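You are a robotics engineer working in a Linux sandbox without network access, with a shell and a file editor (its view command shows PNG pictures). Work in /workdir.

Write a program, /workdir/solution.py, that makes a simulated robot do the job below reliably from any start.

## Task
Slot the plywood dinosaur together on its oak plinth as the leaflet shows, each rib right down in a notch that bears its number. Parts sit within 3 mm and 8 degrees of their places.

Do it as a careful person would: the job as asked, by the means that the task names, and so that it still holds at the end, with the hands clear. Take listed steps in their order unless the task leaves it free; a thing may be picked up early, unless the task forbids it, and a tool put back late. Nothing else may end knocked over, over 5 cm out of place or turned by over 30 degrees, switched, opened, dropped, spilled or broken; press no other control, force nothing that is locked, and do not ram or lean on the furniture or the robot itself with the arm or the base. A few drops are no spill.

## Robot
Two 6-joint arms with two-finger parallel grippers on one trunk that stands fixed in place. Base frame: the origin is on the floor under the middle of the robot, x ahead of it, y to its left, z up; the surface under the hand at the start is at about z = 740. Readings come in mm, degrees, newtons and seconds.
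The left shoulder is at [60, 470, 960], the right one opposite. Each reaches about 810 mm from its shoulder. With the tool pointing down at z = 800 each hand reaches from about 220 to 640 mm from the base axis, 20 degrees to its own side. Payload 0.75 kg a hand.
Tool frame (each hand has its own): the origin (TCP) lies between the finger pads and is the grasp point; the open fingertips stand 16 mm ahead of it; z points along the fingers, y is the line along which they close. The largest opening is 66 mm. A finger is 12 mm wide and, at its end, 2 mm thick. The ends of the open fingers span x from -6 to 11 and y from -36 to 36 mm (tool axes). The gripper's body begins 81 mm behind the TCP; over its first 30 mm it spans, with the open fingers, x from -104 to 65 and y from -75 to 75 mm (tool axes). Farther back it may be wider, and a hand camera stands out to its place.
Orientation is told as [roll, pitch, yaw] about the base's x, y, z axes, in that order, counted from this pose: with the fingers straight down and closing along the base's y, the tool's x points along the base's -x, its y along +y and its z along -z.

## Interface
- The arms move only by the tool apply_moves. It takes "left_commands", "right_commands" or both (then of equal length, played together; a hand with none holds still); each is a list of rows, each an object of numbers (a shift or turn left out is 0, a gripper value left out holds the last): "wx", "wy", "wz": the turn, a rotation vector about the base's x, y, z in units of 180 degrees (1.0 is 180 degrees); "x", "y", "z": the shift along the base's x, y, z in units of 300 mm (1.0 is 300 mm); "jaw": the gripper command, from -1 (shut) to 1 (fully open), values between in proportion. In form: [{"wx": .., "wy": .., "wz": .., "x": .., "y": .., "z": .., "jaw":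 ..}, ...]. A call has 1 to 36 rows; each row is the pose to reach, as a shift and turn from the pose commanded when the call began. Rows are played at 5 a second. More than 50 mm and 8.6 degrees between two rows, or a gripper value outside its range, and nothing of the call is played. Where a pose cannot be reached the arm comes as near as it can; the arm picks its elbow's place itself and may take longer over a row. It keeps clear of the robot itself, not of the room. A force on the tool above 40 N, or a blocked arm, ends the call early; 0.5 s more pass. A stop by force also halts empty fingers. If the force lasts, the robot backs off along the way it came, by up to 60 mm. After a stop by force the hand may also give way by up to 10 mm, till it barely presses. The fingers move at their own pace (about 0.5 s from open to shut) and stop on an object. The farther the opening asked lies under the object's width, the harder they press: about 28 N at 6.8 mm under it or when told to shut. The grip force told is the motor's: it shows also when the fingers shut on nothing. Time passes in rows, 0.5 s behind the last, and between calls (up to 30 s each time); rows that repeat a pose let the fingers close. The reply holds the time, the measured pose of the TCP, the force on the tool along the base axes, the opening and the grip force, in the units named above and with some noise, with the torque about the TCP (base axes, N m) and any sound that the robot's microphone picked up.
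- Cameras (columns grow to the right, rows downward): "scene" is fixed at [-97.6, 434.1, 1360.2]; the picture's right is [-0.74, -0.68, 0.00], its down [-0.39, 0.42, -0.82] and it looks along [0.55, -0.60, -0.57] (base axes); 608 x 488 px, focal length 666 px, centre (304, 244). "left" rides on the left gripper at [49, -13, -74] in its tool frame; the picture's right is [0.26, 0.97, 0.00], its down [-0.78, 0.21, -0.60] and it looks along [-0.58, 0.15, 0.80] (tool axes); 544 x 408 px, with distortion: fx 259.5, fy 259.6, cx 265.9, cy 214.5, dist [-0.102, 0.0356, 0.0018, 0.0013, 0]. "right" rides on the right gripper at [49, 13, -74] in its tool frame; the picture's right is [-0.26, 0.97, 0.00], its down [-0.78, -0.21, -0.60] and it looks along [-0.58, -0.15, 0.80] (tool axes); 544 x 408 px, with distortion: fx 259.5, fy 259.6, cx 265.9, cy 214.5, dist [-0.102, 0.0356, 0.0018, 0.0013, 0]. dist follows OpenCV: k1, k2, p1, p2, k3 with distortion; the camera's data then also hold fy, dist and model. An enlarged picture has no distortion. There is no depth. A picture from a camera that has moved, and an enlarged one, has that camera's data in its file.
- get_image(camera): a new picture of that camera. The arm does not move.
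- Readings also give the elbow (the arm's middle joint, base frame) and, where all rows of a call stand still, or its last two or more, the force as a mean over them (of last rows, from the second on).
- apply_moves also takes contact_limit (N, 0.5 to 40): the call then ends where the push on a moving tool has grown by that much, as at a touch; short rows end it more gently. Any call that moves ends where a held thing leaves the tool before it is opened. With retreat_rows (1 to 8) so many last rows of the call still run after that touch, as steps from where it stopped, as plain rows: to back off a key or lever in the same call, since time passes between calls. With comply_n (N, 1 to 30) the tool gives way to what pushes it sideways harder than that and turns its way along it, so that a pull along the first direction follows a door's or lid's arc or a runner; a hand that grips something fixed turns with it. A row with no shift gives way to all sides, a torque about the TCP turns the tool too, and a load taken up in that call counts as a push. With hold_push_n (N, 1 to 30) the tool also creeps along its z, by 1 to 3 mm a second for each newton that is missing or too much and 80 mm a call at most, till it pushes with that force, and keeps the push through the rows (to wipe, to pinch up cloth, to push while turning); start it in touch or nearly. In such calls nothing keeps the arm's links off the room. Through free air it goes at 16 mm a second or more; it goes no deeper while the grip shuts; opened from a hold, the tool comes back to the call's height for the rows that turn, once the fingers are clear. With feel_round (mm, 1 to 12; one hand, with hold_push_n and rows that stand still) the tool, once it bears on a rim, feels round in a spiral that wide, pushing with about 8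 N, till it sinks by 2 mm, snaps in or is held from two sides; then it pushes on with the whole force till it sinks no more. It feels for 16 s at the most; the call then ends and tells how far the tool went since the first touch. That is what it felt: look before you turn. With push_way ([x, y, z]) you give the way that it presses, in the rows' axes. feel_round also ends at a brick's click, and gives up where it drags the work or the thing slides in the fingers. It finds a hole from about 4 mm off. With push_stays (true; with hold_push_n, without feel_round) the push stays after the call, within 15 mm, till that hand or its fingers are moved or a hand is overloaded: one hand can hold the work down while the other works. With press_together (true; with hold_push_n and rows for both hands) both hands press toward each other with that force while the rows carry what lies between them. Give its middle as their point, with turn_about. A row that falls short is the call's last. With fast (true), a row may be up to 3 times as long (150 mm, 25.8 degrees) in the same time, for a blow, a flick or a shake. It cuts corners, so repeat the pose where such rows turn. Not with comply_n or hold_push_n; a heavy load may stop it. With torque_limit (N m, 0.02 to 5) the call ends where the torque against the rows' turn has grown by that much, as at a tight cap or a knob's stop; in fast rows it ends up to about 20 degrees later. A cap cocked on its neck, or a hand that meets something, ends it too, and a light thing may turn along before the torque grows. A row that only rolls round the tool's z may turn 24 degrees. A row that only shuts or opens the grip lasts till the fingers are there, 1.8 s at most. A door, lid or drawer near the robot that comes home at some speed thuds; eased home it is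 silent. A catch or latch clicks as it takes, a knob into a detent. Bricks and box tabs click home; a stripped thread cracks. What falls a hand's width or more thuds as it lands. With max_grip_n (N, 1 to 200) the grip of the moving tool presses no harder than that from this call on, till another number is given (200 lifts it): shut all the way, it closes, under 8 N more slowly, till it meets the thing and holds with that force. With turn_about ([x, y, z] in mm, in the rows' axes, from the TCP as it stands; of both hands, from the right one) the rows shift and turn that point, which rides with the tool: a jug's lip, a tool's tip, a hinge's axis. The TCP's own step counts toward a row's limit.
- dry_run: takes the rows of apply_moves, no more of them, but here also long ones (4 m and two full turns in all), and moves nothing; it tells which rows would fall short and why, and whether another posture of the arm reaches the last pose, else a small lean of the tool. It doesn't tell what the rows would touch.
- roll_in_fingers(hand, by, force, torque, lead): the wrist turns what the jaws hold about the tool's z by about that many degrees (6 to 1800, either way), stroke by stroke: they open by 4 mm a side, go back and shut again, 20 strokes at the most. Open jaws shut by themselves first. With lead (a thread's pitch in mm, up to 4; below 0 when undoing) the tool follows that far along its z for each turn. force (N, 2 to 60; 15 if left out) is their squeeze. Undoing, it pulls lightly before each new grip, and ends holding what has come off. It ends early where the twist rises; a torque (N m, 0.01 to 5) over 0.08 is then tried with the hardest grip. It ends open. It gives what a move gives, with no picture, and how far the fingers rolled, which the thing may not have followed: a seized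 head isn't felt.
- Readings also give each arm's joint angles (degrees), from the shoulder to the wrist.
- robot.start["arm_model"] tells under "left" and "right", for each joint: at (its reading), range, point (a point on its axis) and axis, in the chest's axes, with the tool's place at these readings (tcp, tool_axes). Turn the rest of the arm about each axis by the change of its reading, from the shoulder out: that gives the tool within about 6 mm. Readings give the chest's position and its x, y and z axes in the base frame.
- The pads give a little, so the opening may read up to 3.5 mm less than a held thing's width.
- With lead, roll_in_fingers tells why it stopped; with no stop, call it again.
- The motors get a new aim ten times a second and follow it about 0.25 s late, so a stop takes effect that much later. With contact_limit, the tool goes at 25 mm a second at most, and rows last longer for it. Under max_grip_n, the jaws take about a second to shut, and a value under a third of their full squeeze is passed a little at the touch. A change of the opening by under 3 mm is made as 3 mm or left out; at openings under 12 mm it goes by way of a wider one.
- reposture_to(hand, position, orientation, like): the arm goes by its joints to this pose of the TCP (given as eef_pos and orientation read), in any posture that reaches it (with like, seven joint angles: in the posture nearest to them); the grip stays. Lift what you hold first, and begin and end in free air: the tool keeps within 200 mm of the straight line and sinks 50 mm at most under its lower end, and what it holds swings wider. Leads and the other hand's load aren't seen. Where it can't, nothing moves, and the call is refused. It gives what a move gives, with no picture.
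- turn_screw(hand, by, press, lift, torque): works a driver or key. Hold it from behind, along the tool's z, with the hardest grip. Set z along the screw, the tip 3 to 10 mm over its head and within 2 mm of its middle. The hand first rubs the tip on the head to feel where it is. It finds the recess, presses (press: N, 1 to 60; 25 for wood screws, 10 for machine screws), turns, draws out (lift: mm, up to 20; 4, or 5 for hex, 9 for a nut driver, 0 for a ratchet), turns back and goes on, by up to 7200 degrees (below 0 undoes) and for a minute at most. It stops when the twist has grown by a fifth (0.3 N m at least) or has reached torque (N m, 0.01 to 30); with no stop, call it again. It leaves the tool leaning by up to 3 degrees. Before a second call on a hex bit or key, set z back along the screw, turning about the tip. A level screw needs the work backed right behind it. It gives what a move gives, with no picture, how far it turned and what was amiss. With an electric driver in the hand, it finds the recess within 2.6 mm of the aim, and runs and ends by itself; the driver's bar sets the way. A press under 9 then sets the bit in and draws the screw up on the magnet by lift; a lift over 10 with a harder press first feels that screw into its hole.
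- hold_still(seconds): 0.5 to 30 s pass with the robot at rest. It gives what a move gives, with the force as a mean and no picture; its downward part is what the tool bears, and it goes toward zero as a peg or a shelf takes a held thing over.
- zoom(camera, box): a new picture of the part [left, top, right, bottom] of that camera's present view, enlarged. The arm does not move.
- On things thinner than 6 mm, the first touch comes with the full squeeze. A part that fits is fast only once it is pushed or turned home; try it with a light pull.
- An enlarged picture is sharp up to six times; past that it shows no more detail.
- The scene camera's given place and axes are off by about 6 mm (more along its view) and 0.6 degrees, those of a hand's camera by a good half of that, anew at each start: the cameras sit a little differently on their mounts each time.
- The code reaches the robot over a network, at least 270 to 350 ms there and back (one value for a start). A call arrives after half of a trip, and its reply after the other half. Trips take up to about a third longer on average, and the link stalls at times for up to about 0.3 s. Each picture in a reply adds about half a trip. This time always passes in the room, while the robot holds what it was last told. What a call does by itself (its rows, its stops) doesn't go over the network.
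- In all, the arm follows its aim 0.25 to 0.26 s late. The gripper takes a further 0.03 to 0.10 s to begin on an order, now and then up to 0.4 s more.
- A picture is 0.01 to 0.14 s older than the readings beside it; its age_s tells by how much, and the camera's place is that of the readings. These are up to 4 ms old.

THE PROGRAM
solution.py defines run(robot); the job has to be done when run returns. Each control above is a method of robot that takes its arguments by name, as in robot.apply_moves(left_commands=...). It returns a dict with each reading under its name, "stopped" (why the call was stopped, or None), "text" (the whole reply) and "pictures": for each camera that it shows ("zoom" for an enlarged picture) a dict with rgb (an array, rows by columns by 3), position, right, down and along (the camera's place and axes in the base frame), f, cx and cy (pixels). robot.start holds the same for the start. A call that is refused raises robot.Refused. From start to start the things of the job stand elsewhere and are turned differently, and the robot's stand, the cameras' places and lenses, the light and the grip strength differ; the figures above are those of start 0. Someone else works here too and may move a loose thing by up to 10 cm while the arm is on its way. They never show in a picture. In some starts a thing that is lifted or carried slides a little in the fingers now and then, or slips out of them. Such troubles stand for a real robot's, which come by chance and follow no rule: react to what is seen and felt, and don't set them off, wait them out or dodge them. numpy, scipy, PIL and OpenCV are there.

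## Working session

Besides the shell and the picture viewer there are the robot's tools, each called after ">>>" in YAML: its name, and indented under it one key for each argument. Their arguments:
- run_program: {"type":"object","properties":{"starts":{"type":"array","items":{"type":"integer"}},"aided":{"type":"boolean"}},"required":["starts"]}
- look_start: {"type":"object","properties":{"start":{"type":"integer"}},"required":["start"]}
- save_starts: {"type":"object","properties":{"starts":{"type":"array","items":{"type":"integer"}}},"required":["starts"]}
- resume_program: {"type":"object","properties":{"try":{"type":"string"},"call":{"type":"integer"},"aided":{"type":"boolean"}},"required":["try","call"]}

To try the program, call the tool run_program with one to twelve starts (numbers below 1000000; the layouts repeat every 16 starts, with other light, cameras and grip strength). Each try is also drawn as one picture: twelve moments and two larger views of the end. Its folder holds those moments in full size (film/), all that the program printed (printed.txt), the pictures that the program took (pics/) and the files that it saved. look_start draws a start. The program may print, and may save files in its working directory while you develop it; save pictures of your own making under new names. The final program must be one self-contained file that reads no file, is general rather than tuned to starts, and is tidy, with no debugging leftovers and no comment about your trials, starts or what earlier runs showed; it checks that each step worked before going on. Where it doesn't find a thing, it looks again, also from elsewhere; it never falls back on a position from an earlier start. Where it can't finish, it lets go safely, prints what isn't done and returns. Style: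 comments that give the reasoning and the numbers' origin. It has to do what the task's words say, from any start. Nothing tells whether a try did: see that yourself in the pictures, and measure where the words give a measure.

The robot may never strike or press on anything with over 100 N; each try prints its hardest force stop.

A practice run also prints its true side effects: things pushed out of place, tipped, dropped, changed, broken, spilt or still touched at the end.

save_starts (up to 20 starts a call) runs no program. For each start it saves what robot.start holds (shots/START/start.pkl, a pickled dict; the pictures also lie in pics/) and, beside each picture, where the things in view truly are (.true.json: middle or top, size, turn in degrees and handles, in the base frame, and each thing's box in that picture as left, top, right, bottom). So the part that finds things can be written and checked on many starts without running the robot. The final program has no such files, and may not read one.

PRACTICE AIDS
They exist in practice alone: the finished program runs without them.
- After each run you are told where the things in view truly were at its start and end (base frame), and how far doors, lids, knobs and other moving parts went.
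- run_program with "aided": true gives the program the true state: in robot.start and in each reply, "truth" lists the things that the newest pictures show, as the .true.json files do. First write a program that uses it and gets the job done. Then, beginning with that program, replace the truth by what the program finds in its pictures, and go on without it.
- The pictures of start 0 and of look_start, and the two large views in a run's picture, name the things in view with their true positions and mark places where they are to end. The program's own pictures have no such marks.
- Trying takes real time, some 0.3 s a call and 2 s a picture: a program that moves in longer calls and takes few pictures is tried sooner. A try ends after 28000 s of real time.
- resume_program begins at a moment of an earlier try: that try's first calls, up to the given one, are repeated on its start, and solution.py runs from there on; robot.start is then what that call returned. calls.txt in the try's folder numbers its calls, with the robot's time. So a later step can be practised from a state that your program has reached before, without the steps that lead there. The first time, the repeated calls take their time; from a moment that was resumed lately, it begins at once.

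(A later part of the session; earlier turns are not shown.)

>>> run_program:
  starts: [139,140,142,143,144,145,146,147,148,149,150,151]

```text
start 139: the program ran to its end; ended at 1448 s after 681 calls; force stops 0; side effects: none; picture: runs/052_start139/film.png
truly, at the start (base frame, mm): oak plinth middle [383.0, -271.0, 751.0], turned 66.0 degrees; leg frame middle [585.0, 5.0, 796.0], turned 0.0 degrees; leg frame middle [585.0, -645.0, 796.0], turned 0.0 degrees; dinosaur backbone middle [565.0, -329.0, 785.0], turned -90.0 degrees; size one rib middle [375.0, 5.0, 778.0], turned 0.0 degrees; size two rib middle [345.0, -645.0, 783.0], turned 0.0 degrees; size three rib middle [465.0, 5.0, 787.0], turned 0.0 degrees; size four rib middle [435.0, -645.0, 792.0], turned 0.0 degrees; size five rib middle [435.0, 5.0, 796.0], turned 0.0 degrees; size six rib middle [555.0, -645.0, 801.0], turned 0.0 degrees; size seven rib middle [525.0, 5.0, 805.0], turned 0.0 degrees; size seven rib middle [495.0, -645.0, 805.0], turned 0.0 degrees; size six rib middle [555.0, 5.0, 801.0], turned 0.0 degrees; size five rib middle [525.0, -645.0, 796.0], turned 0.0 degrees; size four rib middle [495.0, 5.0, 792.0], turned 0.0 degrees; size three rib middle [465.0, -645.0, 787.0], turned 0.0 degrees
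truly, at the end (base frame, mm): oak plinth middle [383.0, -271.0, 751.0], turned 66.0 degrees; leg frame middle [410.0, -211.0, 800.0], turned 66.0 degrees; leg frame middle [356.0, -332.0, 800.0], turned -114.0 degrees; dinosaur backbone middle [379.0, -280.0, 843.0], turned -114.0 degrees; size one rib middle [441.0, -141.0, 840.0], turned -114.0 degrees; size two rib middle [333.0, -382.0, 844.0], turned 66.0 degrees; size three rib middle [423.0, -181.0, 849.0], turned -114.0 degrees; size four rib middle [351.0, -342.0, 856.0], turned 66.0 degrees; size five rib middle [405.0, -221.0, 862.0], turned -114.0 degrees; size six rib middle [369.0, -302.0, 867.0], turned 66.0 degrees; size seven rib middle [387.0, -261.0, 869.0], turned -114.0 degrees; size seven rib middle [378.0, -282.0, 869.0], turned 66.0 degrees; size six rib middle [396.0, -242.0, 867.0], turned -114.0 degrees; size five rib middle [360.0, -322.0, 862.0], turned 66.0 degrees; size four rib middle [414.0, -201.0, 856.0], turned -114.0 degrees; size three rib middle [342.0, -362.0, 849.0], turned 66.0 degrees
done at 681 real 2653

start 140: the program ran to its end; ended at 1615 s after 801 calls; force stops 0; side effects: none; picture: runs/052_start140/film.png
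truly, at the start (base frame, mm): oak plinth middle [380.0, -114.0, 751.0], turned -70.0 degrees; leg frame middle [535.0, 155.0, 796.0], turned 0.0 degrees; leg frame middle [535.0, -495.0, 796.0], turned 0.0 degrees; dinosaur backbone middle [515.0, -179.0, 785.0], turned -90.0 degrees; size one rib middle [325.0, 155.0, 778.0], turned 0.0 degrees; size two rib middle [295.0, -495.0, 783.0], turned 0.0 degrees; size three rib middle [415.0, 155.0, 787.0], turned 0.0 degrees; size four rib middle [385.0, -495.0, 792.0], turned 0.0 degrees; size five rib middle [385.0, 155.0, 796.0], turned 0.0 degrees; size six rib middle [505.0, -495.0, 801.0], turned 0.0 degrees; size seven rib middle [475.0, 155.0, 805.0], turned 0.0 degrees; size seven rib middle [445.0, -495.0, 805.0], turned 0.0 degrees; size six rib middle [505.0, 155.0, 801.0], turned 0.0 degrees; size five rib middle [475.0, -495.0, 796.0], turned 0.0 degrees; size four rib middle [445.0, 155.0, 792.0], turned 0.0 degrees; size three rib middle [415.0, -495.0, 787.0], turned 0.0 degrees
truly, at the end (base frame, mm): oak plinth middle [380.0, -114.0, 751.0], turned -70.0 degrees; leg frame middle [357.0, -52.0, 800.0], turned 110.0 degrees; leg frame middle [403.0, -175.0, 800.0], turned 110.0 degrees; dinosaur backbone middle [383.0, -122.0, 843.0], turned -70.0 degrees; size one rib middle [331.0, 21.0, 840.0], turned -70.0 degrees; size two rib middle [422.0, -227.0, 844.0], turned -69.0 degrees; size three rib middle [345.0, -21.0, 849.0], turned -70.0 degrees; size four rib middle [406.0, -186.0, 856.0], turned -70.0 degrees; size five rib middle [361.0, -62.0, 862.0], turned -70.0 degrees; size six rib middle [391.0, -144.0, 867.0], turned -70.0 degrees; size seven rib middle [376.0, -103.0, 869.0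], turned -70.0 degrees; size seven rib middle [383.0, -124.0, 869.0], turned -70.0 degrees; size six rib middle [368.0, -83.0, 867.0], turned -70.0 degrees; size five rib middle [399.0, -165.0, 862.0], turned -70.0 degrees; size four rib middle [353.0, -41.0, 856.0], turned -70.0 degrees; size three rib middle [414.0, -206.0, 849.0], turned 110.0 degrees
done at 801 real 2883

start 142: the program ran to its end; ended at 1670 s after 805 calls; force stops 0; side effects: none; picture: runs/052_start142/film.png
truly, at the start (base frame, mm): oak plinth middle [380.0, -139.0, 751.0], turned -77.0 degrees; leg frame middle [535.0, 155.0, 796.0], turned 0.0 degrees; leg frame middle [535.0, -495.0, 796.0], turned 0.0 degrees; dinosaur backbone middle [515.0, -179.0, 785.0], turned -90.0 degrees; size one rib middle [325.0, 155.0, 778.0], turned 0.0 degrees; size two rib middle [295.0, -495.0, 783.0], turned 0.0 degrees; size three rib middle [415.0, 155.0, 787.0], turned 0.0 degrees; size four rib middle [385.0, -495.0, 792.0], turned 0.0 degrees; size five rib middle [385.0, 155.0, 796.0], turned 0.0 degrees; size six rib middle [505.0, -495.0, 801.0], turned 0.0 degrees; size seven rib middle [475.0, 155.0, 805.0], turned 0.0 degrees; size seven rib middle [445.0, -495.0, 805.0], turned 0.0 degrees; size six rib middle [505.0, 155.0, 801.0], turned 0.0 degrees; size five rib middle [475.0, -495.0, 796.0], turned 0.0 degrees; size four rib middle [445.0, 155.0, 792.0], turned 0.0 degrees; size three rib middle [415.0, -495.0, 787.0], turned 0.0 degrees
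truly, at the end (base frame, mm): oak plinth middle [380.0, -139.0, 751.0], turned -77.0 degrees; leg frame middle [365.0, -75.0, 800.0], turned 103.0 degrees; leg frame middle [395.0, -204.0, 800.0], turned -77.0 degrees; dinosaur backbone middle [382.0, -149.0, 843.0], turned -77.0 degrees; size one rib middle [347.0, 0.0, 840.0], turned 103.0 degrees; size two rib middle [408.0, -257.0, 844.0], turned -77.0 degrees; size three rib middle [357.0, -43.0, 849.0], turned 103.0 degrees; size four rib middle [398.0, -215.0, 856.0], turned -77.0 degrees; size five rib middle [367.0, -86.0, 862.0], turned -77.0 degrees; size six rib middle [388.0, -172.0, 867.0], turned -77.0 degrees; size seven rib middle [377.0, -129.0, 869.0], turned -77.0 degrees; size seven rib middle [383.0, -150.0, 869.0], turned -77.0 degrees; size six rib middle [372.0, -107.0, 867.0], turned -77.0 degrees; size five rib middle [392.0, -193.0, 862.0], turned -77.0 degrees; size four rib middle [362.0, -65.0, 856.0], turned -77.0 degrees; size three rib middle [403.0, -236.0, 849.0], turned 103.0 degrees
done at 805 real 2921

start 143: the program ran to its end; ended at 1597 s after 767 calls; force stops 0; side effects: none; picture: runs/052_start143/film.png
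truly, at the start (base frame, mm): oak plinth middle [366.0, -133.0, 751.0], turned -78.0 degrees; leg frame middle [585.0, 105.0, 796.0], turned 0.0 degrees; leg frame middle [585.0, -545.0, 796.0], turned 0.0 degrees; dinosaur backbone middle [565.0, -229.0, 785.0], turned -90.0 degrees; size one rib middle [375.0, 105.0, 778.0], turned 0.0 degrees; size two rib middle [345.0, -545.0, 783.0], turned 0.0 degrees; size three rib middle [465.0, 105.0, 787.0], turned 0.0 degrees; size four rib middle [435.0, -545.0, 792.0], turned 0.0 degrees; size five rib middle [435.0, 105.0, 796.0], turned 0.0 degrees; size six rib middle [555.0, -545.0, 801.0], turned 0.0 degrees; size seven rib middle [525.0, 105.0, 805.0], turned 0.0 degrees; size seven rib middle [495.0, -545.0, 805.0], turned 0.0 degrees; size six rib middle [555.0, 105.0, 801.0], turned 0.0 degrees; size five rib middle [525.0, -545.0, 796.0], turned 0.0 degrees; size four rib middle [495.0, 105.0, 792.0], turned 0.0 degrees; size three rib middle [465.0, -545.0, 787.0], turned 0.0 degrees
truly, at the end (base frame, mm): oak plinth middle [366.0, -133.0, 751.0], turned -78.0 degrees; leg frame middle [353.0, -68.0, 800.0], turned 102.0 degrees; leg frame middle [380.0, -198.0, 800.0], turned 102.0 degrees; dinosaur backbone middle [368.0, -142.0, 843.0], turned -78.0 degrees; size one rib middle [337.0, 7.0, 840.0], turned -78.0 degrees; size two rib middle [391.0, -251.0, 844.0], turned -78.0 degrees; size three rib middle [346.0, -36.0, 849.0], turned 102.0 degrees; size four rib middle [382.0, -208.0, 856.0], turned -78.0 degrees; size five rib middle [355.0, -79.0, 862.0], turned -79.0 degrees; size six rib middle [373.0, -165.0, 867.0], turned -78.0 degrees; size seven rib middle [364.0, -122.0, 869.0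], turned -78.0 degrees; size seven rib middle [369.0, -144.0, 869.0], turned -78.0 degrees; size six rib middle [360.0, -100.0, 867.0], turned -78.0 degrees; size five rib middle [378.0, -187.0, 862.0], turned -78.0 degrees; size four rib middle [351.0, -58.0, 856.0], turned -78.0 degrees; size three rib middle [387.0, -230.0, 849.0], turned 101.0 degrees
done at 767 real 2879

start 144: the program ran to its end; ended at 1578 s after 749 calls; force stops 0; side effects: none; picture: runs/052_start144/film.png
truly, at the start (base frame, mm): oak plinth middle [410.0, -139.0, 751.0], turned 90.0 degrees; leg frame middle [535.0, 155.0, 796.0], turned 0.0 degrees; leg frame middle [535.0, -495.0, 796.0], turned 0.0 degrees; dinosaur backbone middle [515.0, -179.0, 785.0], turned -90.0 degrees; size one rib middle [325.0, 155.0, 778.0], turned 0.0 degrees; size two rib middle [295.0, -495.0, 783.0], turned 0.0 degrees; size three rib middle [415.0, 155.0, 787.0], turned 0.0 degrees; size four rib middle [385.0, -495.0, 792.0], turned 0.0 degrees; size five rib middle [385.0, 155.0, 796.0], turned 0.0 degrees; size six rib middle [505.0, -495.0, 801.0], turned 0.0 degrees; size seven rib middle [475.0, 155.0, 805.0], turned 0.0 degrees; size seven rib middle [445.0, -495.0, 805.0], turned 0.0 degrees; size six rib middle [505.0, 155.0, 801.0], turned 0.0 degrees; size five rib middle [475.0, -495.0, 796.0], turned 0.0 degrees; size four rib middle [445.0, 155.0, 792.0], turned 0.0 degrees; size three rib middle [415.0, -495.0, 787.0], turned 0.0 degrees
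truly, at the end (base frame, mm): oak plinth middle [410.0, -139.0, 751.0], turned 90.0 degrees; leg frame middle [410.0, -73.0, 800.0], turned 90.0 degrees; leg frame middle [411.0, -205.0, 800.0], turned -90.0 degrees; dinosaur backbone middle [411.0, -149.0, 843.0], turned -90.0 degrees; size one rib middle [410.0, 4.0, 840.0], turned -90.0 degrees; size two rib middle [411.0, -261.0, 844.0], turned -90.0 degrees; size three rib middle [410.0, -40.0, 849.0], turned 90.0 degrees; size four rib middle [411.0, -216.0, 856.0], turned -90.0 degrees; size five rib middle [410.0, -84.0, 862.0], turned -90.0 degrees; size six rib middle [411.0, -172.0, 867.0], turned -90.0 degrees; size seven rib middle [411.0, -128.0, 869.0], turned -90.0 degrees; size seven rib middle [411.0, -150.0, 869.0], turned -90.0 degrees; size six rib middle [411.0, -106.0, 867.0], turned -90.0 degrees; size five rib middle [411.0, -194.0, 862.0], turned -89.0 degrees; size four rib middle [410.0, -62.0, 856.0], turned -89.0 degrees; size three rib middle [411.0, -238.0, 849.0], turned -90.0 degrees
done at 749 real 2835

start 145: the program ran to its end; ended at 1451 s after 707 calls; force stops 0; side effects: none; picture: runs/052_start145/film.png
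truly, at the start (base frame, mm): oak plinth middle [404.0, -183.0, 751.0], turned -88.0 degrees; leg frame middle [535.0, 105.0, 796.0], turned 0.0 degrees; leg frame middle [535.0, -545.0, 796.0], turned 0.0 degrees; dinosaur backbone middle [515.0, -229.0, 785.0], turned -90.0 degrees; size one rib middle [325.0, 105.0, 778.0], turned 0.0 degrees; size two rib middle [295.0, -545.0, 783.0], turned 0.0 degrees; size three rib middle [415.0, 105.0, 787.0], turned 0.0 degrees; size four rib middle [385.0, -545.0, 792.0], turned 0.0 degrees; size five rib middle [385.0, 105.0, 796.0], turned 0.0 degrees; size six rib middle [505.0, -545.0, 801.0], turned 0.0 degrees; size seven rib middle [475.0, 105.0, 805.0], turned 0.0 degrees; size seven rib middle [445.0, -545.0, 805.0], turned 0.0 degrees; size six rib middle [505.0, 105.0, 801.0], turned 0.0 degrees; size five rib middle [475.0, -545.0, 796.0], turned 0.0 degrees; size four rib middle [445.0, 105.0, 792.0], turned 0.0 degrees; size three rib middle [415.0, -545.0, 787.0], turned 0.0 degrees
truly, at the end (base frame, mm): oak plinth middle [404.0, -183.0, 751.0], turned -88.0 degrees; leg frame middle [401.0, -117.0, 800.0], turned 92.0 degrees; leg frame middle [407.0, -249.0, 800.0], turned -88.0 degrees; dinosaur backbone middle [404.0, -193.0, 843.0], turned -87.0 degrees; size one rib middle [398.0, -40.0, 840.0], turned -87.0 degrees; size two rib middle [409.0, -304.0, 844.0], turned 93.0 degrees; size three rib middle [399.0, -85.0, 849.0], turned -87.0 degrees; size four rib middle [407.0, -260.0, 856.0], turned 92.0 degrees; size five rib middle [402.0, -129.0, 862.0], turned -88.0 degrees; size six rib middle [406.0, -216.0, 867.0], turned 92.0 degrees; size seven rib middle [404.0, -172.0, 869.0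], turned -88.0 degrees; size seven rib middle [405.0, -194.0, 869.0], turned 92.0 degrees; size six rib middle [403.0, -150.0, 867.0], turned -88.0 degrees; size five rib middle [407.0, -238.0, 862.0], turned 92.0 degrees; size four rib middle [400.0, -107.0, 856.0], turned -87.0 degrees; size three rib middle [408.0, -282.0, 849.0], turned -87.0 degrees
done at 707 real 2583

start 146: the program ran to its end; ended at 1477 s after 730 calls; force stops 0; side effects: none; picture: runs/052_start146/film.png
truly, at the start (base frame, mm): oak plinth middle [381.0, -328.0, 751.0], turned 108.0 degrees; leg frame middle [585.0, 5.0, 796.0], turned 0.0 degrees; leg frame middle [585.0, -645.0, 796.0], turned 0.0 degrees; dinosaur backbone middle [565.0, -329.0, 785.0], turned -90.0 degrees; size one rib middle [375.0, 5.0, 778.0], turned 0.0 degrees; size three rib middle [465.0, 5.0, 787.0], turned 0.0 degrees; size four rib middle [435.0, -645.0, 792.0], turned 0.0 degrees; size five rib middle [435.0, 5.0, 796.0], turned 0.0 degrees; size six rib middle [555.0, -645.0, 801.0], turned 0.0 degrees; size seven rib middle [525.0, 5.0, 805.0], turned 0.0 degrees; size seven rib middle [495.0, -645.0, 805.0], turned 0.0 degrees; size six rib middle [555.0, 5.0, 801.0], turned 0.0 degrees; size five rib middle [525.0, -645.0, 796.0], turned 0.0 degrees; size four rib middle [495.0, 5.0, 792.0], turned 0.0 degrees; size three rib middle [465.0, -645.0, 787.0], turned 0.0 degrees; size two rib middle [405.0, 5.0, 783.0], turned 0.0 degrees
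truly, at the end (base frame, mm): oak plinth middle [381.0, -328.0, 751.0], turned 108.0 degrees; leg frame middle [361.0, -265.0, 800.0], turned 108.0 degrees; leg frame middle [402.0, -390.0, 800.0], turned 108.0 degrees; dinosaur backbone middle [385.0, -337.0, 843.0], turned -72.0 degrees; size one rib middle [337.0, -192.0, 840.0], turned -72.0 degrees; size two rib middle [419.0, -442.0, 844.0], turned -72.0 degrees; size three rib middle [351.0, -234.0, 849.0], turned -71.0 degrees; size four rib middle [406.0, -400.0, 856.0], turned -72.0 degrees; size five rib middle [364.0, -275.0, 862.0], turned -71.0 degrees; size six rib middle [392.0, -359.0, 867.0], turned -71.0 degrees; size seven rib middle [385.0, -338.0, 869.0], turned -72.0 degrees; size seven rib middle [378.0, -317.0, 869.0], turned -72.0 degrees; size six rib middle [371.0, -296.0, 867.0], turned -72.0 degrees; size five rib middle [399.0, -380.0, 862.0], turned -72.0 degrees; size four rib middle [358.0, -254.0, 856.0], turned -72.0 degrees; size three rib middle [412.0, -421.0, 849.0], turned -72.0 degrees
done at 730 real 2613

start 147: the program ran to its end; ended at 1458 s after 705 calls; force stops 0; side effects: none; picture: runs/052_start147/film.png
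truly, at the start (base frame, mm): oak plinth middle [353.0, -146.0, 751.0], turned 71.0 degrees; leg frame middle [535.0, 155.0, 796.0], turned 0.0 degrees; leg frame middle [535.0, -495.0, 796.0], turned 0.0 degrees; dinosaur backbone middle [515.0, -179.0, 785.0], turned -90.0 degrees; size one rib middle [325.0, 155.0, 778.0], turned 0.0 degrees; size two rib middle [295.0, -495.0, 783.0], turned 0.0 degrees; size three rib middle [415.0, 155.0, 787.0], turned 0.0 degrees; size four rib middle [385.0, -495.0, 792.0], turned 0.0 degrees; size five rib middle [385.0, 155.0, 796.0], turned 0.0 degrees; size six rib middle [505.0, -495.0, 801.0], turned 0.0 degrees; size seven rib middle [475.0, 155.0, 805.0], turned 0.0 degrees; size seven rib middle [445.0, -495.0, 805.0], turned 0.0 degrees; size six rib middle [505.0, 155.0, 801.0], turned 0.0 degrees; size five rib middle [475.0, -495.0, 796.0], turned 0.0 degrees; size four rib middle [445.0, 155.0, 792.0], turned 0.0 degrees; size three rib middle [415.0, -495.0, 787.0], turned 0.0 degrees
truly, at the end (base frame, mm): oak plinth middle [352.0, -146.0, 751.0], turned 71.0 degrees; leg frame middle [374.0, -84.0, 800.0], turned 71.0 degrees; leg frame middle [331.0, -209.0, 800.0], turned -109.0 degrees; dinosaur backbone middle [349.0, -155.0, 843.0], turned -109.0 degrees; size one rib middle [398.0, -10.0, 840.0], turned -109.0 degrees; size two rib middle [314.0, -261.0, 844.0], turned -109.0 degrees; size three rib middle [384.0, -52.0, 849.0], turned -109.0 degrees; size four rib middle [328.0, -219.0, 856.0], turned -109.0 degrees; size five rib middle [370.0, -94.0, 862.0], turned -108.0 degrees; size six rib middle [342.0, -177.0, 867.0], turned -109.0 degrees; size seven rib middle [356.0, -136.0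, 869.0], turned -109.0 degrees; size seven rib middle [349.0, -156.0, 869.0], turned -109.0 degrees; size six rib middle [363.0, -115.0, 867.0], turned -109.0 degrees; size five rib middle [335.0, -198.0, 862.0], turned -108.0 degrees; size four rib middle [377.0, -73.0, 856.0], turned 71.0 degrees; size three rib middle [321.0, -240.0, 849.0], turned -108.0 degrees
done at 705 real 2662

start 148: the program ran to its end; ended at 1469 s after 733 calls; force stops 0; side effects: none; picture: runs/052_start148/film.png
truly, at the start (base frame, mm): oak plinth middle [398.0, -185.0, 751.0], turned 80.0 degrees; leg frame middle [535.0, 55.0, 796.0], turned 0.0 degrees; leg frame middle [535.0, -595.0, 796.0], turned 0.0 degrees; dinosaur backbone middle [515.0, -279.0, 785.0], turned -90.0 degrees; size one rib middle [325.0, 55.0, 778.0], turned 0.0 degrees; size two rib middle [295.0, -595.0, 783.0], turned 0.0 degrees; size three rib middle [415.0, 55.0, 787.0], turned 0.0 degrees; size four rib middle [385.0, -595.0, 792.0], turned 0.0 degrees; size five rib middle [385.0, 55.0, 796.0], turned 0.0 degrees; size six rib middle [505.0, -595.0, 801.0], turned 0.0 degrees; size seven rib middle [475.0, 55.0, 805.0], turned 0.0 degrees; size seven rib middle [445.0, -595.0, 805.0], turned 0.0 degrees; size six rib middle [505.0, 55.0, 801.0], turned 0.0 degrees; size five rib middle [475.0, -595.0, 796.0], turned 0.0 degrees; size four rib middle [445.0, 55.0, 792.0], turned 0.0 degrees; size three rib middle [415.0, -595.0, 787.0], turned 0.0 degrees
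truly, at the end (base frame, mm): oak plinth middle [398.0, -185.0, 751.0], turned 80.0 degrees; leg frame middle [410.0, -120.0, 800.0], turned 80.0 degrees; leg frame middle [386.0, -250.0, 800.0], turned -101.0 degrees; dinosaur backbone middle [397.0, -194.0, 843.0], turned -100.0 degrees; size one rib middle [424.0, -44.0, 840.0], turned -100.0 degrees; size two rib middle [377.0, -304.0, 844.0], turned -100.0 degrees; size three rib middle [416.0, -87.0, 849.0], turned -100.0 degrees; size four rib middle [384.0, -261.0, 856.0], turned -100.0 degrees; size five rib middle [408.0, -130.0, 862.0], turned -100.0 degrees; size six rib middle [392.0, -217.0, 867.0], turned -101.0 degrees; size seven rib middle [401.0, -174.0, 869.0], turned -100.0 degrees; size seven rib middle [396.0, -196.0, 869.0], turned -100.0 degrees; size six rib middle [404.0, -152.0, 867.0], turned -100.0 degrees; size five rib middle [389.0, -239.0, 862.0], turned -100.0 degrees; size four rib middle [412.0, -109.0, 856.0], turned -100.0 degrees; size three rib middle [380.0, -282.0, 849.0], turned 80.0 degrees
done at 733 real 2668

start 149: the program ran to its end; ended at 1451 s after 714 calls; force stops 0; side effects: none; picture: runs/052_start149/film.png
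truly, at the start (base frame, mm): oak plinth middle [378.0, -140.0, 751.0], turned -109.0 degrees; leg frame middle [535.0, 205.0, 796.0], turned 0.0 degrees; leg frame middle [535.0, -445.0, 796.0], turned 0.0 degrees; dinosaur backbone middle [515.0, -129.0, 785.0], turned -90.0 degrees; size one rib middle [325.0, 205.0, 778.0], turned 0.0 degrees; size two rib middle [295.0, -445.0, 783.0], turned 0.0 degrees; size three rib middle [415.0, 205.0, 787.0], turned 0.0 degrees; size four rib middle [385.0, -445.0, 792.0], turned 0.0 degrees; size five rib middle [385.0, 205.0, 796.0], turned 0.0 degrees; size six rib middle [505.0, -445.0, 801.0], turned 0.0 degrees; size seven rib middle [475.0, 205.0, 805.0], turned 0.0 degrees; size seven rib middle [445.0, -445.0, 805.0], turned 0.0 degrees; size six rib middle [505.0, 205.0, 801.0], turned 0.0 degrees; size five rib middle [475.0, -445.0, 796.0], turned 0.0 degrees; size four rib middle [445.0, 205.0, 792.0], turned 0.0 degrees; size three rib middle [415.0, -445.0, 787.0], turned 0.0 degrees
truly, at the end (base frame, mm): oak plinth middle [378.0, -140.0, 751.0], turned -109.0 degrees; leg frame middle [399.0, -77.0, 800.0], turned 71.0 degrees; leg frame middle [356.0, -202.0, 800.0], turned -109.0 degrees; dinosaur backbone middle [375.0, -149.0, 843.0], turned -109.0 degrees; size one rib middle [424.0, -4.0, 840.0], turned -109.0 degrees; size two rib middle [339.0, -254.0, 844.0], turned -109.0 degrees; size three rib middle [410.0, -46.0, 849.0], turned 71.0 degrees; size four rib middle [353.0, -213.0, 856.0], turned -109.0 degrees; size five rib middle [396.0, -88.0, 862.0], turned 71.0 degrees; size six rib middle [367.0, -171.0, 867.0], turned -109.0 degrees; size seven rib middle [374.0, -150.0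, 869.0], turned -109.0 degrees; size seven rib middle [381.0, -129.0, 869.0], turned -109.0 degrees; size six rib middle [389.0, -108.0, 867.0], turned -109.0 degrees; size five rib middle [360.0, -192.0, 862.0], turned -109.0 degrees; size four rib middle [403.0, -67.0, 856.0], turned -110.0 degrees; size three rib middle [346.0, -233.0, 849.0], turned -109.0 degrees
done at 714 real 2652

start 150: the program ran to its end; ended at 1606 s after 771 calls; force stops 0; side effects: none; picture: runs/052_start150/film.png
truly, at the start (base frame, mm): oak plinth middle [371.0, -173.0, 751.0], turned 101.0 degrees; leg frame middle [535.0, 155.0, 796.0], turned 0.0 degrees; leg frame middle [535.0, -495.0, 796.0], turned 0.0 degrees; dinosaur backbone middle [515.0, -179.0, 785.0], turned -90.0 degrees; size one rib middle [325.0, 155.0, 778.0], turned 0.0 degrees; size two rib middle [295.0, -495.0, 783.0], turned 0.0 degrees; size three rib middle [415.0, 155.0, 787.0], turned 0.0 degrees; size four rib middle [385.0, -495.0, 792.0], turned 0.0 degrees; size five rib middle [385.0, 155.0, 796.0], turned 0.0 degrees; size six rib middle [505.0, -495.0, 801.0], turned 0.0 degrees; size seven rib middle [475.0, 155.0, 805.0], turned 0.0 degrees; size seven rib middle [445.0, -495.0, 805.0], turned 0.0 degrees; size six rib middle [505.0, 155.0, 801.0], turned 0.0 degrees; size five rib middle [475.0, -495.0, 796.0], turned 0.0 degrees; size four rib middle [445.0, 155.0, 792.0], turned 0.0 degrees; size three rib middle [415.0, -495.0, 787.0], turned 0.0 degrees
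truly, at the end (base frame, mm): oak plinth middle [371.0, -173.0, 751.0], turned 101.0 degrees; leg frame middle [357.0, -108.0, 800.0], turned 101.0 degrees; leg frame middle [383.0, -237.0, 800.0], turned -79.0 degrees; dinosaur backbone middle [372.0, -182.0, 843.0], turned -79.0 degrees; size one rib middle [342.0, -32.0, 840.0], turned 101.0 degrees; size two rib middle [394.0, -291.0, 844.0], turned -78.0 degrees; size three rib middle [351.0, -76.0, 849.0], turned -78.0 degrees; size four rib middle [385.0, -248.0, 856.0], turned -78.0 degrees; size five rib middle [359.0, -119.0, 862.0], turned -77.0 degrees; size six rib middle [376.0, -205.0, 867.0], turned -78.0 degrees; size seven rib middle [368.0, -162.0, 869.0], turned -78.0 degrees; size seven rib middle [372.0, -183.0, 869.0], turned -78.0 degrees; size six rib middle [364.0, -140.0, 867.0], turned -78.0 degrees; size five rib middle [381.0, -226.0, 862.0], turned -78.0 degrees; size four rib middle [355.0, -97.0, 856.0], turned -79.0 degrees; size three rib middle [389.0, -269.0, 849.0], turned -78.0 degrees
done at 771 real 2910

start 151: the program ran to its end; ended at 1471 s after 701 calls; force stops 0; side effects: none; picture: runs/052_start151/film.png
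truly, at the start (base frame, mm): oak plinth middle [359.0, -318.0, 751.0], turned -108.0 degrees; leg frame middle [585.0, 5.0, 796.0], turned 0.0 degrees; leg frame middle [585.0, -645.0, 796.0], turned 0.0 degrees; dinosaur backbone middle [565.0, -329.0, 785.0], turned -90.0 degrees; size one rib middle [375.0, 5.0, 778.0], turned 0.0 degrees; size two rib middle [345.0, -645.0, 783.0], turned 0.0 degrees; size three rib middle [465.0, 5.0, 787.0], turned 0.0 degrees; size four rib middle [435.0, -645.0, 792.0], turned 0.0 degrees; size five rib middle [435.0, 5.0, 796.0], turned 0.0 degrees; size six rib middle [555.0, -645.0, 801.0], turned 0.0 degrees; size seven rib middle [525.0, 5.0, 805.0], turned 0.0 degrees; size seven rib middle [495.0, -645.0, 805.0], turned 0.0 degrees; size six rib middle [555.0, 5.0, 801.0], turned 0.0 degrees; size five rib middle [525.0, -645.0, 796.0], turned 0.0 degrees; size four rib middle [495.0, 5.0, 792.0], turned 0.0 degrees; size three rib middle [465.0, -645.0, 787.0], turned 0.0 degrees
truly, at the end (base frame, mm): oak plinth middle [359.0, -318.0, 751.0], turned -108.0 degrees; leg frame middle [380.0, -255.0, 800.0], turned 72.0 degrees; leg frame middle [338.0, -380.0, 800.0], turned -109.0 degrees; dinosaur backbone middle [356.0, -327.0, 843.0], turned -108.0 degrees; size one rib middle [404.0, -182.0, 840.0], turned -108.0 degrees; size two rib middle [321.0, -433.0, 844.0], turned -107.0 degrees; size three rib middle [390.0, -224.0, 849.0], turned -108.0 degrees; size four rib middle [334.0, -391.0, 856.0], turned -107.0 degrees; size five rib middle [376.0, -266.0, 862.0], turned -108.0 degrees; size six rib middle [348.0, -349.0, 867.0], turned -107.0 degrees; size seven rib middle [362.0, -308.0, 869.0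], turned -108.0 degrees; size seven rib middle [355.0, -328.0, 869.0], turned -108.0 degrees; size six rib middle [369.0, -287.0, 867.0], turned -108.0 degrees; size five rib middle [341.0, -370.0, 862.0], turned -108.0 degrees; size four rib middle [383.0, -245.0, 856.0], turned -108.0 degrees; size three rib middle [328.0, -412.0, 849.0], turned 72.0 degrees
done at 701 real 2709
```

```bash
cd /workdir; for r in runs/052_*; do echo "== $r"; grep -n -B1 '!!' $r/log.txt | cut -c1-220; grep ' sits ' $r/log.txt | awk '{if($2>m)m=$2; if($4>d)d=$4} END{print "  max sits",m,"mm",d,"deg", NR}'; done; ls runs/052_start139 runs/052_start139/film
```

```text
== runs/052_start139
  max sits 0.8 mm 1.5 deg 38
== runs/052_start140
  max sits 0.8 mm 0.9 deg 38
== runs/052_start142
33-Setback: the leg frame sticks 4 mm over its seat.
34:   !! trouble at 101
  max sits 0.8 mm 1.3 deg 38
== runs/052_start143
  max sits 0.9 mm 0.9 deg 38
== runs/052_start144
329-Setback: the rib 6 does not show in its seat.
330:   !! trouble at 628
  max sits 1.0 mm 1.0 deg 38
== runs/052_start145
  max sits 0.8 mm 0.9 deg 38
== runs/052_start146
  max sits 0.9 mm 1.1 deg 38
== runs/052_start147
  max sits 0.7 mm 1.0 deg 38
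== runs/052_start148
  max sits 1.1 mm 1.1 deg 38
== runs/052_start149
  max sits 1.3 mm 1.2 deg 38
== runs/052_start150
  max sits 0.8 mm 1.1 deg 38
== runs/052_start151
  max sits 1.1 mm 1.5 deg 38
runs/052_start139:
calls.txt
film
film.png
fits
log.txt
pics
printed.txt
replies.pkl
s0.pkl
s1.pkl
s10.pkl
s11.pkl
s12.pkl
s13.pkl
s14.pkl
s15.pkl
s16.pkl
s17.pkl
s18.pkl
s19.pkl
s2.pkl
s3.pkl
s4.pkl
s5.pkl
s6.pkl
s7.pkl
s8.pkl
s9.pkl
solution.py

runs/052_start139/film:
00_0s.png
01_39s.png
02_85s.png
03_165s.png
04_239s.png
05_337s.png
06_528s.png
07_726s.png
08_952s.png
09_1114s.png
10_1303s.png
11_1448s.png
```

View /workdir/runs/052_start142/film.png

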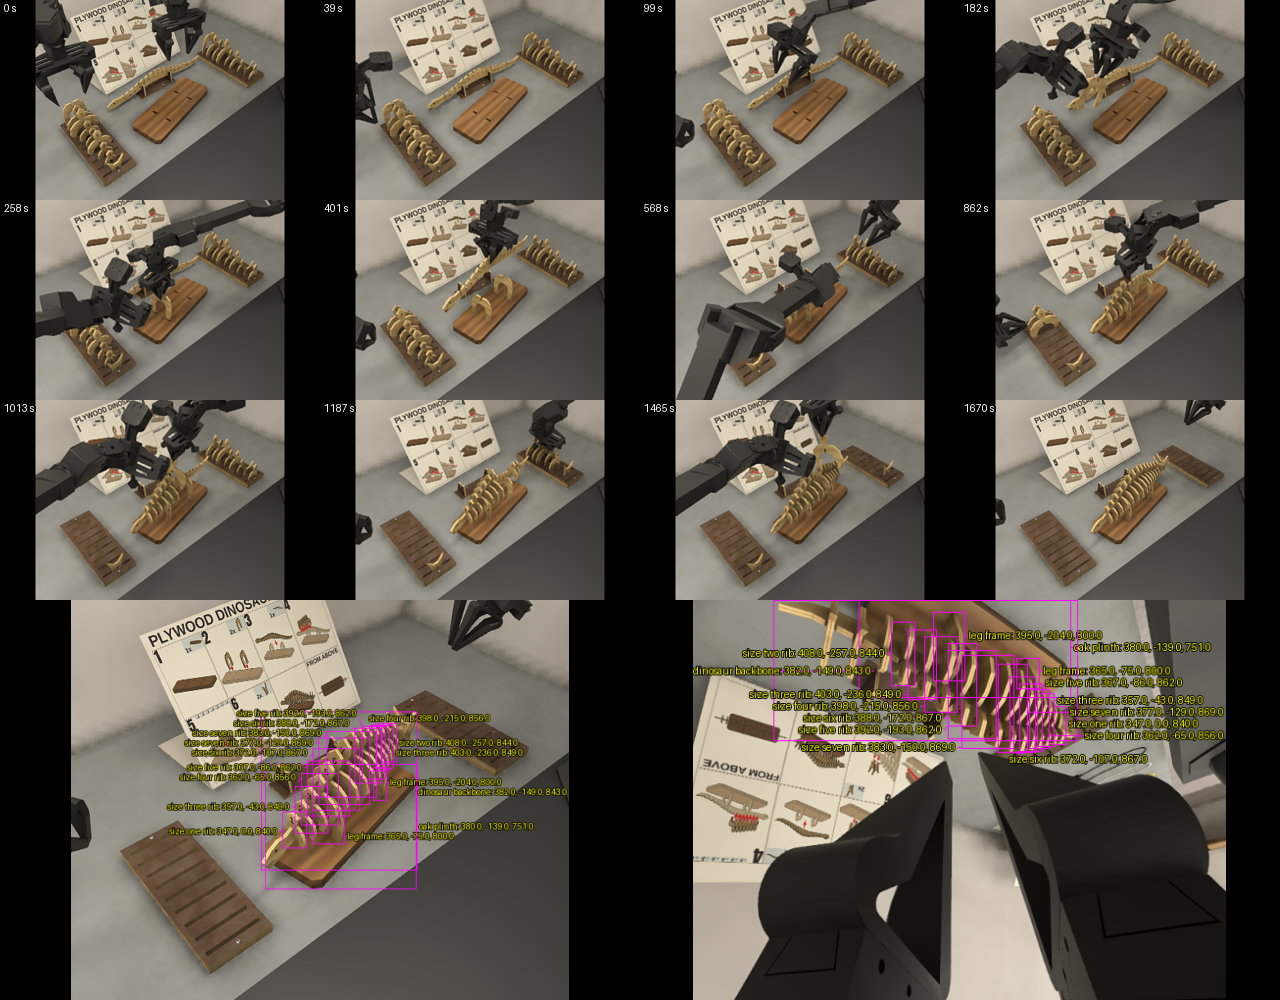

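```bash
cd /workdir; sed -n 14,50p runs/052_start142/log.txt | cut -c1-330; echo; sed -n 315,338p runs/052_start144/log.txt | cut -c1-260
```

```text
=== seat 0 leg frame
 choose 4.657979856674334 11 8 of 25
 pick left 6.0 [534. 160. 745.] [29. -0. 76.] [-147.4    0.   103.2]
  fit60@46 take S | leg frame d=[ 0.  -0.2  0.1] [ 0.1 -0.   0.1] sup 0.90/103
 1.8 1.2 take miss 14 [ 0.2 -0.3  0.3] take miss 14 [-0.3  0.2  0.3]
  [0.4 0.  2.4]  [0.2 0.2 6.7]  [ 0.4 -0.5 10.6]  [ 1.2 -0.8 17.7]
 hand over 1
  fit61@60 take S | leg frame d=[0.4 1.4 0.1] [ 0.3 -0.4 -0.5] sup 0.95/105
 1.9 take miss 28 [-0.5 -0.6  0.3] take miss 28 [-1.3 -0.3  0.1]
  fit62@69 check_model | plinth d=[-0.3 -0.2 -0.5] [-0.  0.  0.] sup 0.84/187
  agreement 0.84
  fit63@72 inspect S | leg frame d=[-2.4 -0.2 -0.1] [-0.1  0.5  0. ] sup 0.92/128
  fit64@72 inspect | leg frame d=[1.1 0.3 0.7] [ 0.1 -0.  -0.3] |  d=[-0.7 -1.1 -0. ] [ 0. -0.  0.] sup 0.89/209 0.86/166
  fit65@74 insert | leg frame d=[-0.4  0.2 -0.1] [ 0.2  0.1 -0.3] sup 0.66/87
  fit66@74 check_model | plinth d=[ 0.4 -0.1  0.1] [0. 0. 0.] sup 0.84/199
  agreement 0.80
 1.0 1.2  [ 0.5  0.4 12. ]  [0.5 0.2 7.1]  [0.1 0.2 4.8]  [-0.8 -1.   4.6]  [-0.9 -2.1  4.6] debt 8.4 [-0.5  0.3 -0.2]
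 1.4  [-0.5 -1.1 16.1]  [-0.9 -2.2 16.2] debt 7.8 [-0.6  0.7 -0.2]
 2.1 0.6 1.3 1.4 1.9 1.8 1.7  [-0.   0.1  9.3]  [-0.   0.3  4.9]  [-0.2 -0.1  4.3]  [-0.6 -1.2  4.2] debt 6.9 [-0.3  0.2 -0.3]
Setback: the leg frame sticks 4 mm over its seat.
   !! trouble at 101
  fit67@106 inspect S | leg frame d=[-0.9 -0.4 -3.7] [-0.1 -0.   0.1] sup 0.95/133
  fit68@106 inspect | leg frame d=[1.3 0.5 0.3] [ 0.  -0.   0.1] |  d=[-0.5 -1.2  0.3] [ 0. -0.  0.] sup 0.95/205 0.88/181
  fit69@108 check_model | plinth d=[-0.2  0.1 -0.4] [-0.  0.  0.] sup 0.84/192
  agreement 0.85
  fit70@111 inspect S | leg frame d=[-1.2 -0.4 -0.2] [-0.1  0.   0. ] sup 0.94/138
  fit71@111 inspect | leg frame d=[1.  0.3 0.2] [0.1 0.  0.1] |  d=[-0.3 -1.   0.3] [ 0.  -0.   0.1] sup 0.95/212 0.88/169
  fit72@113 insert | leg frame d=[ 0.   0.  -0.1] [-0.  -0.  -0.1] sup 0.75/84
  fit73@113 check_model | plinth d=[ 0.3 -0.1  0.4] [ 0. -0. -0.] sup 0.85/197
  agreement 0.83
 1.7 0.6 0.6  [-0.8 -0.4 11.1]  [0.5 0.1 7.4]  [0.4 0.3 2.9]  [ 0.2 -0.3  1. ]  [ 0.2 -0.6  0.9] debt 2.8 [-0.2 -0.2  0. ]
  fit74@125 check_model | plinth d=[-0.4 -0.1  0. ] [-0. -0.  0.] sup 0.96/264
  agreement 0.95
  fit75@125 check_seat | leg frame d=[ 0.  -0.1  0.2] [-0.1  0.  -0. ] sup 0.98/113
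  sits 0.3 mm 0.1 deg
saved 1 at 125 t 299.1
=== seat 1 leg frame

 0.8 take miss 22 [0.3 0.4 0.2] take miss 22 [-0.1 -0.3 -0.2]
  [-1.  -0.6  1.7]  [-1.  -0.4  2.1]  [-0.9 -0.3  5.3]  [-0.7 -0.4 10.3]  [-0.  -0.4 14.9]  [ 0.2  0.1 20.1]
  fit186@609 check_model | plinth d=[ 0.1 -0.  -0.3] [-0.   0.  -0.1] sup 0.78/998
  agreement 0.76
  fit187@612 inspect S | rib 6 d=[ 1.3 -0.1  0.1] [-0.1  0.2 -0.1] sup 1.00/145
  fit188@612 inspect | rib 6 d=[-0.7 -0.4 -0.1] [-0.3 -0.1  0. ] |  d=[-0.3 -0.7  0.2] [-0.  0.  0.] sup 1.00/220 0.82/178
  fit189@615 insert | rib 6 d=[-0.1  0.2 -0.1] [ 0.1 -0.  -0.1] sup 0.58/85
  fit190@615 check_model | plinth d=[-0.2 -0.1  0.2] [0.  0.  0.1] sup 0.81/452
  agreement 0.82
 2.1 0.7  [ 0.2 -0.5 22. ]  [ 0.5 -0.5 18. ]  [ 0.4 -0.2 13.6]  [-0.2  0.4  9.9]  [-0.1 -0.1  5.6]  [-0.3  0.   1.9]  [0.2 0.7 0.5] debt 0.4 [ 0.2  0.  -0. ]
  fit191@628 check_model | plinth d=[-0.1  0.3 -0.1] [ 0.  -0.  -0.1] sup 0.77/532
  agreement 0.75
  fit192@628 check_seat | rib 6 d=[0.3 0.2 0.1] [ 0.  -0.2  0.1] sup 0.44/88
  fit193@628 check_seat S | rib 6 d=[0.4 0.2 0.1] [ 0.  -0.3  0.1] sup 0.44/89
Setback: the rib 6 does not show in its seat.
   !! trouble at 628
  fit194@634 check_model | plinth d=[ 0.3 -0.  -0.2] [-0. -0.  0.] sup 0.77/584
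  agreement 0.76
  fit195@634 check_seat | rib 6 d=[-0.   0.   0.1] [-0.  -0.2 -0.1] sup 0.85/73 0.77/97
  sits 0.3 mm 0.2 deg
saved 16 at 634 t 1338.6
=== seat 16 rib 7
 choose -0.9396926207859067 0 11 of 33
 pick right 6.0 [ 451. -492.  746.] [  0.   0. 101.] [  0. 160.   0.]
```

```bash
cd /workdir; cat mont.py; python3 - <<'E'
import glob,cv2,numpy as np
ims=[]
for r in sorted(glob.glob('runs/052_*')):
    f=sorted(glob.glob(r+'/film/*'))[-1]
    im=cv2.imread(f); 
    cv2.putText(im,r[-3:],(10,40),0,1.2,(0,255,255),2)
    ims.append(cv2.resize(im,None,fx=.8,fy=.8,interpolation=cv2.INTER_AREA))
cv2.imwrite('/tmp/m.jpg',np.vstack([np.hstack(ims[i:i+4]) for i in range(0,12,4)]))
print(ims[0].shape)
E
```

```text
import sys
from PIL import Image, ImageDraw
def mont(files,out,cols=2,scale=1.0,label=True):
    ims=[Image.open(f).convert('RGB') for f in files]
    if scale!=1: ims=[i.resize((int(i.width*scale),int(i.height*scale)),Image.LANCZOS) for i in ims]
    w=max(i.width for i in ims);h=max(i.height for i in ims)
    rows=(len(ims)+cols-1)//cols
    m=Image.new('RGB',(w*cols,h*rows))
    for k,(i,f) in enumerate(zip(ims,files)):
        if label: ImageDraw.Draw(i).text((3,3),f.split('/')[-1],fill=(255,255,0))
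        m.paste(i,((k%cols)*w,(k//cols)*h))
    m.save(out)
if __name__=='__main__':
    mont(sys.argv[4:],sys.argv[1],int(sys.argv[2]),float(sys.argv[3]))
(320, 512, 3)
```

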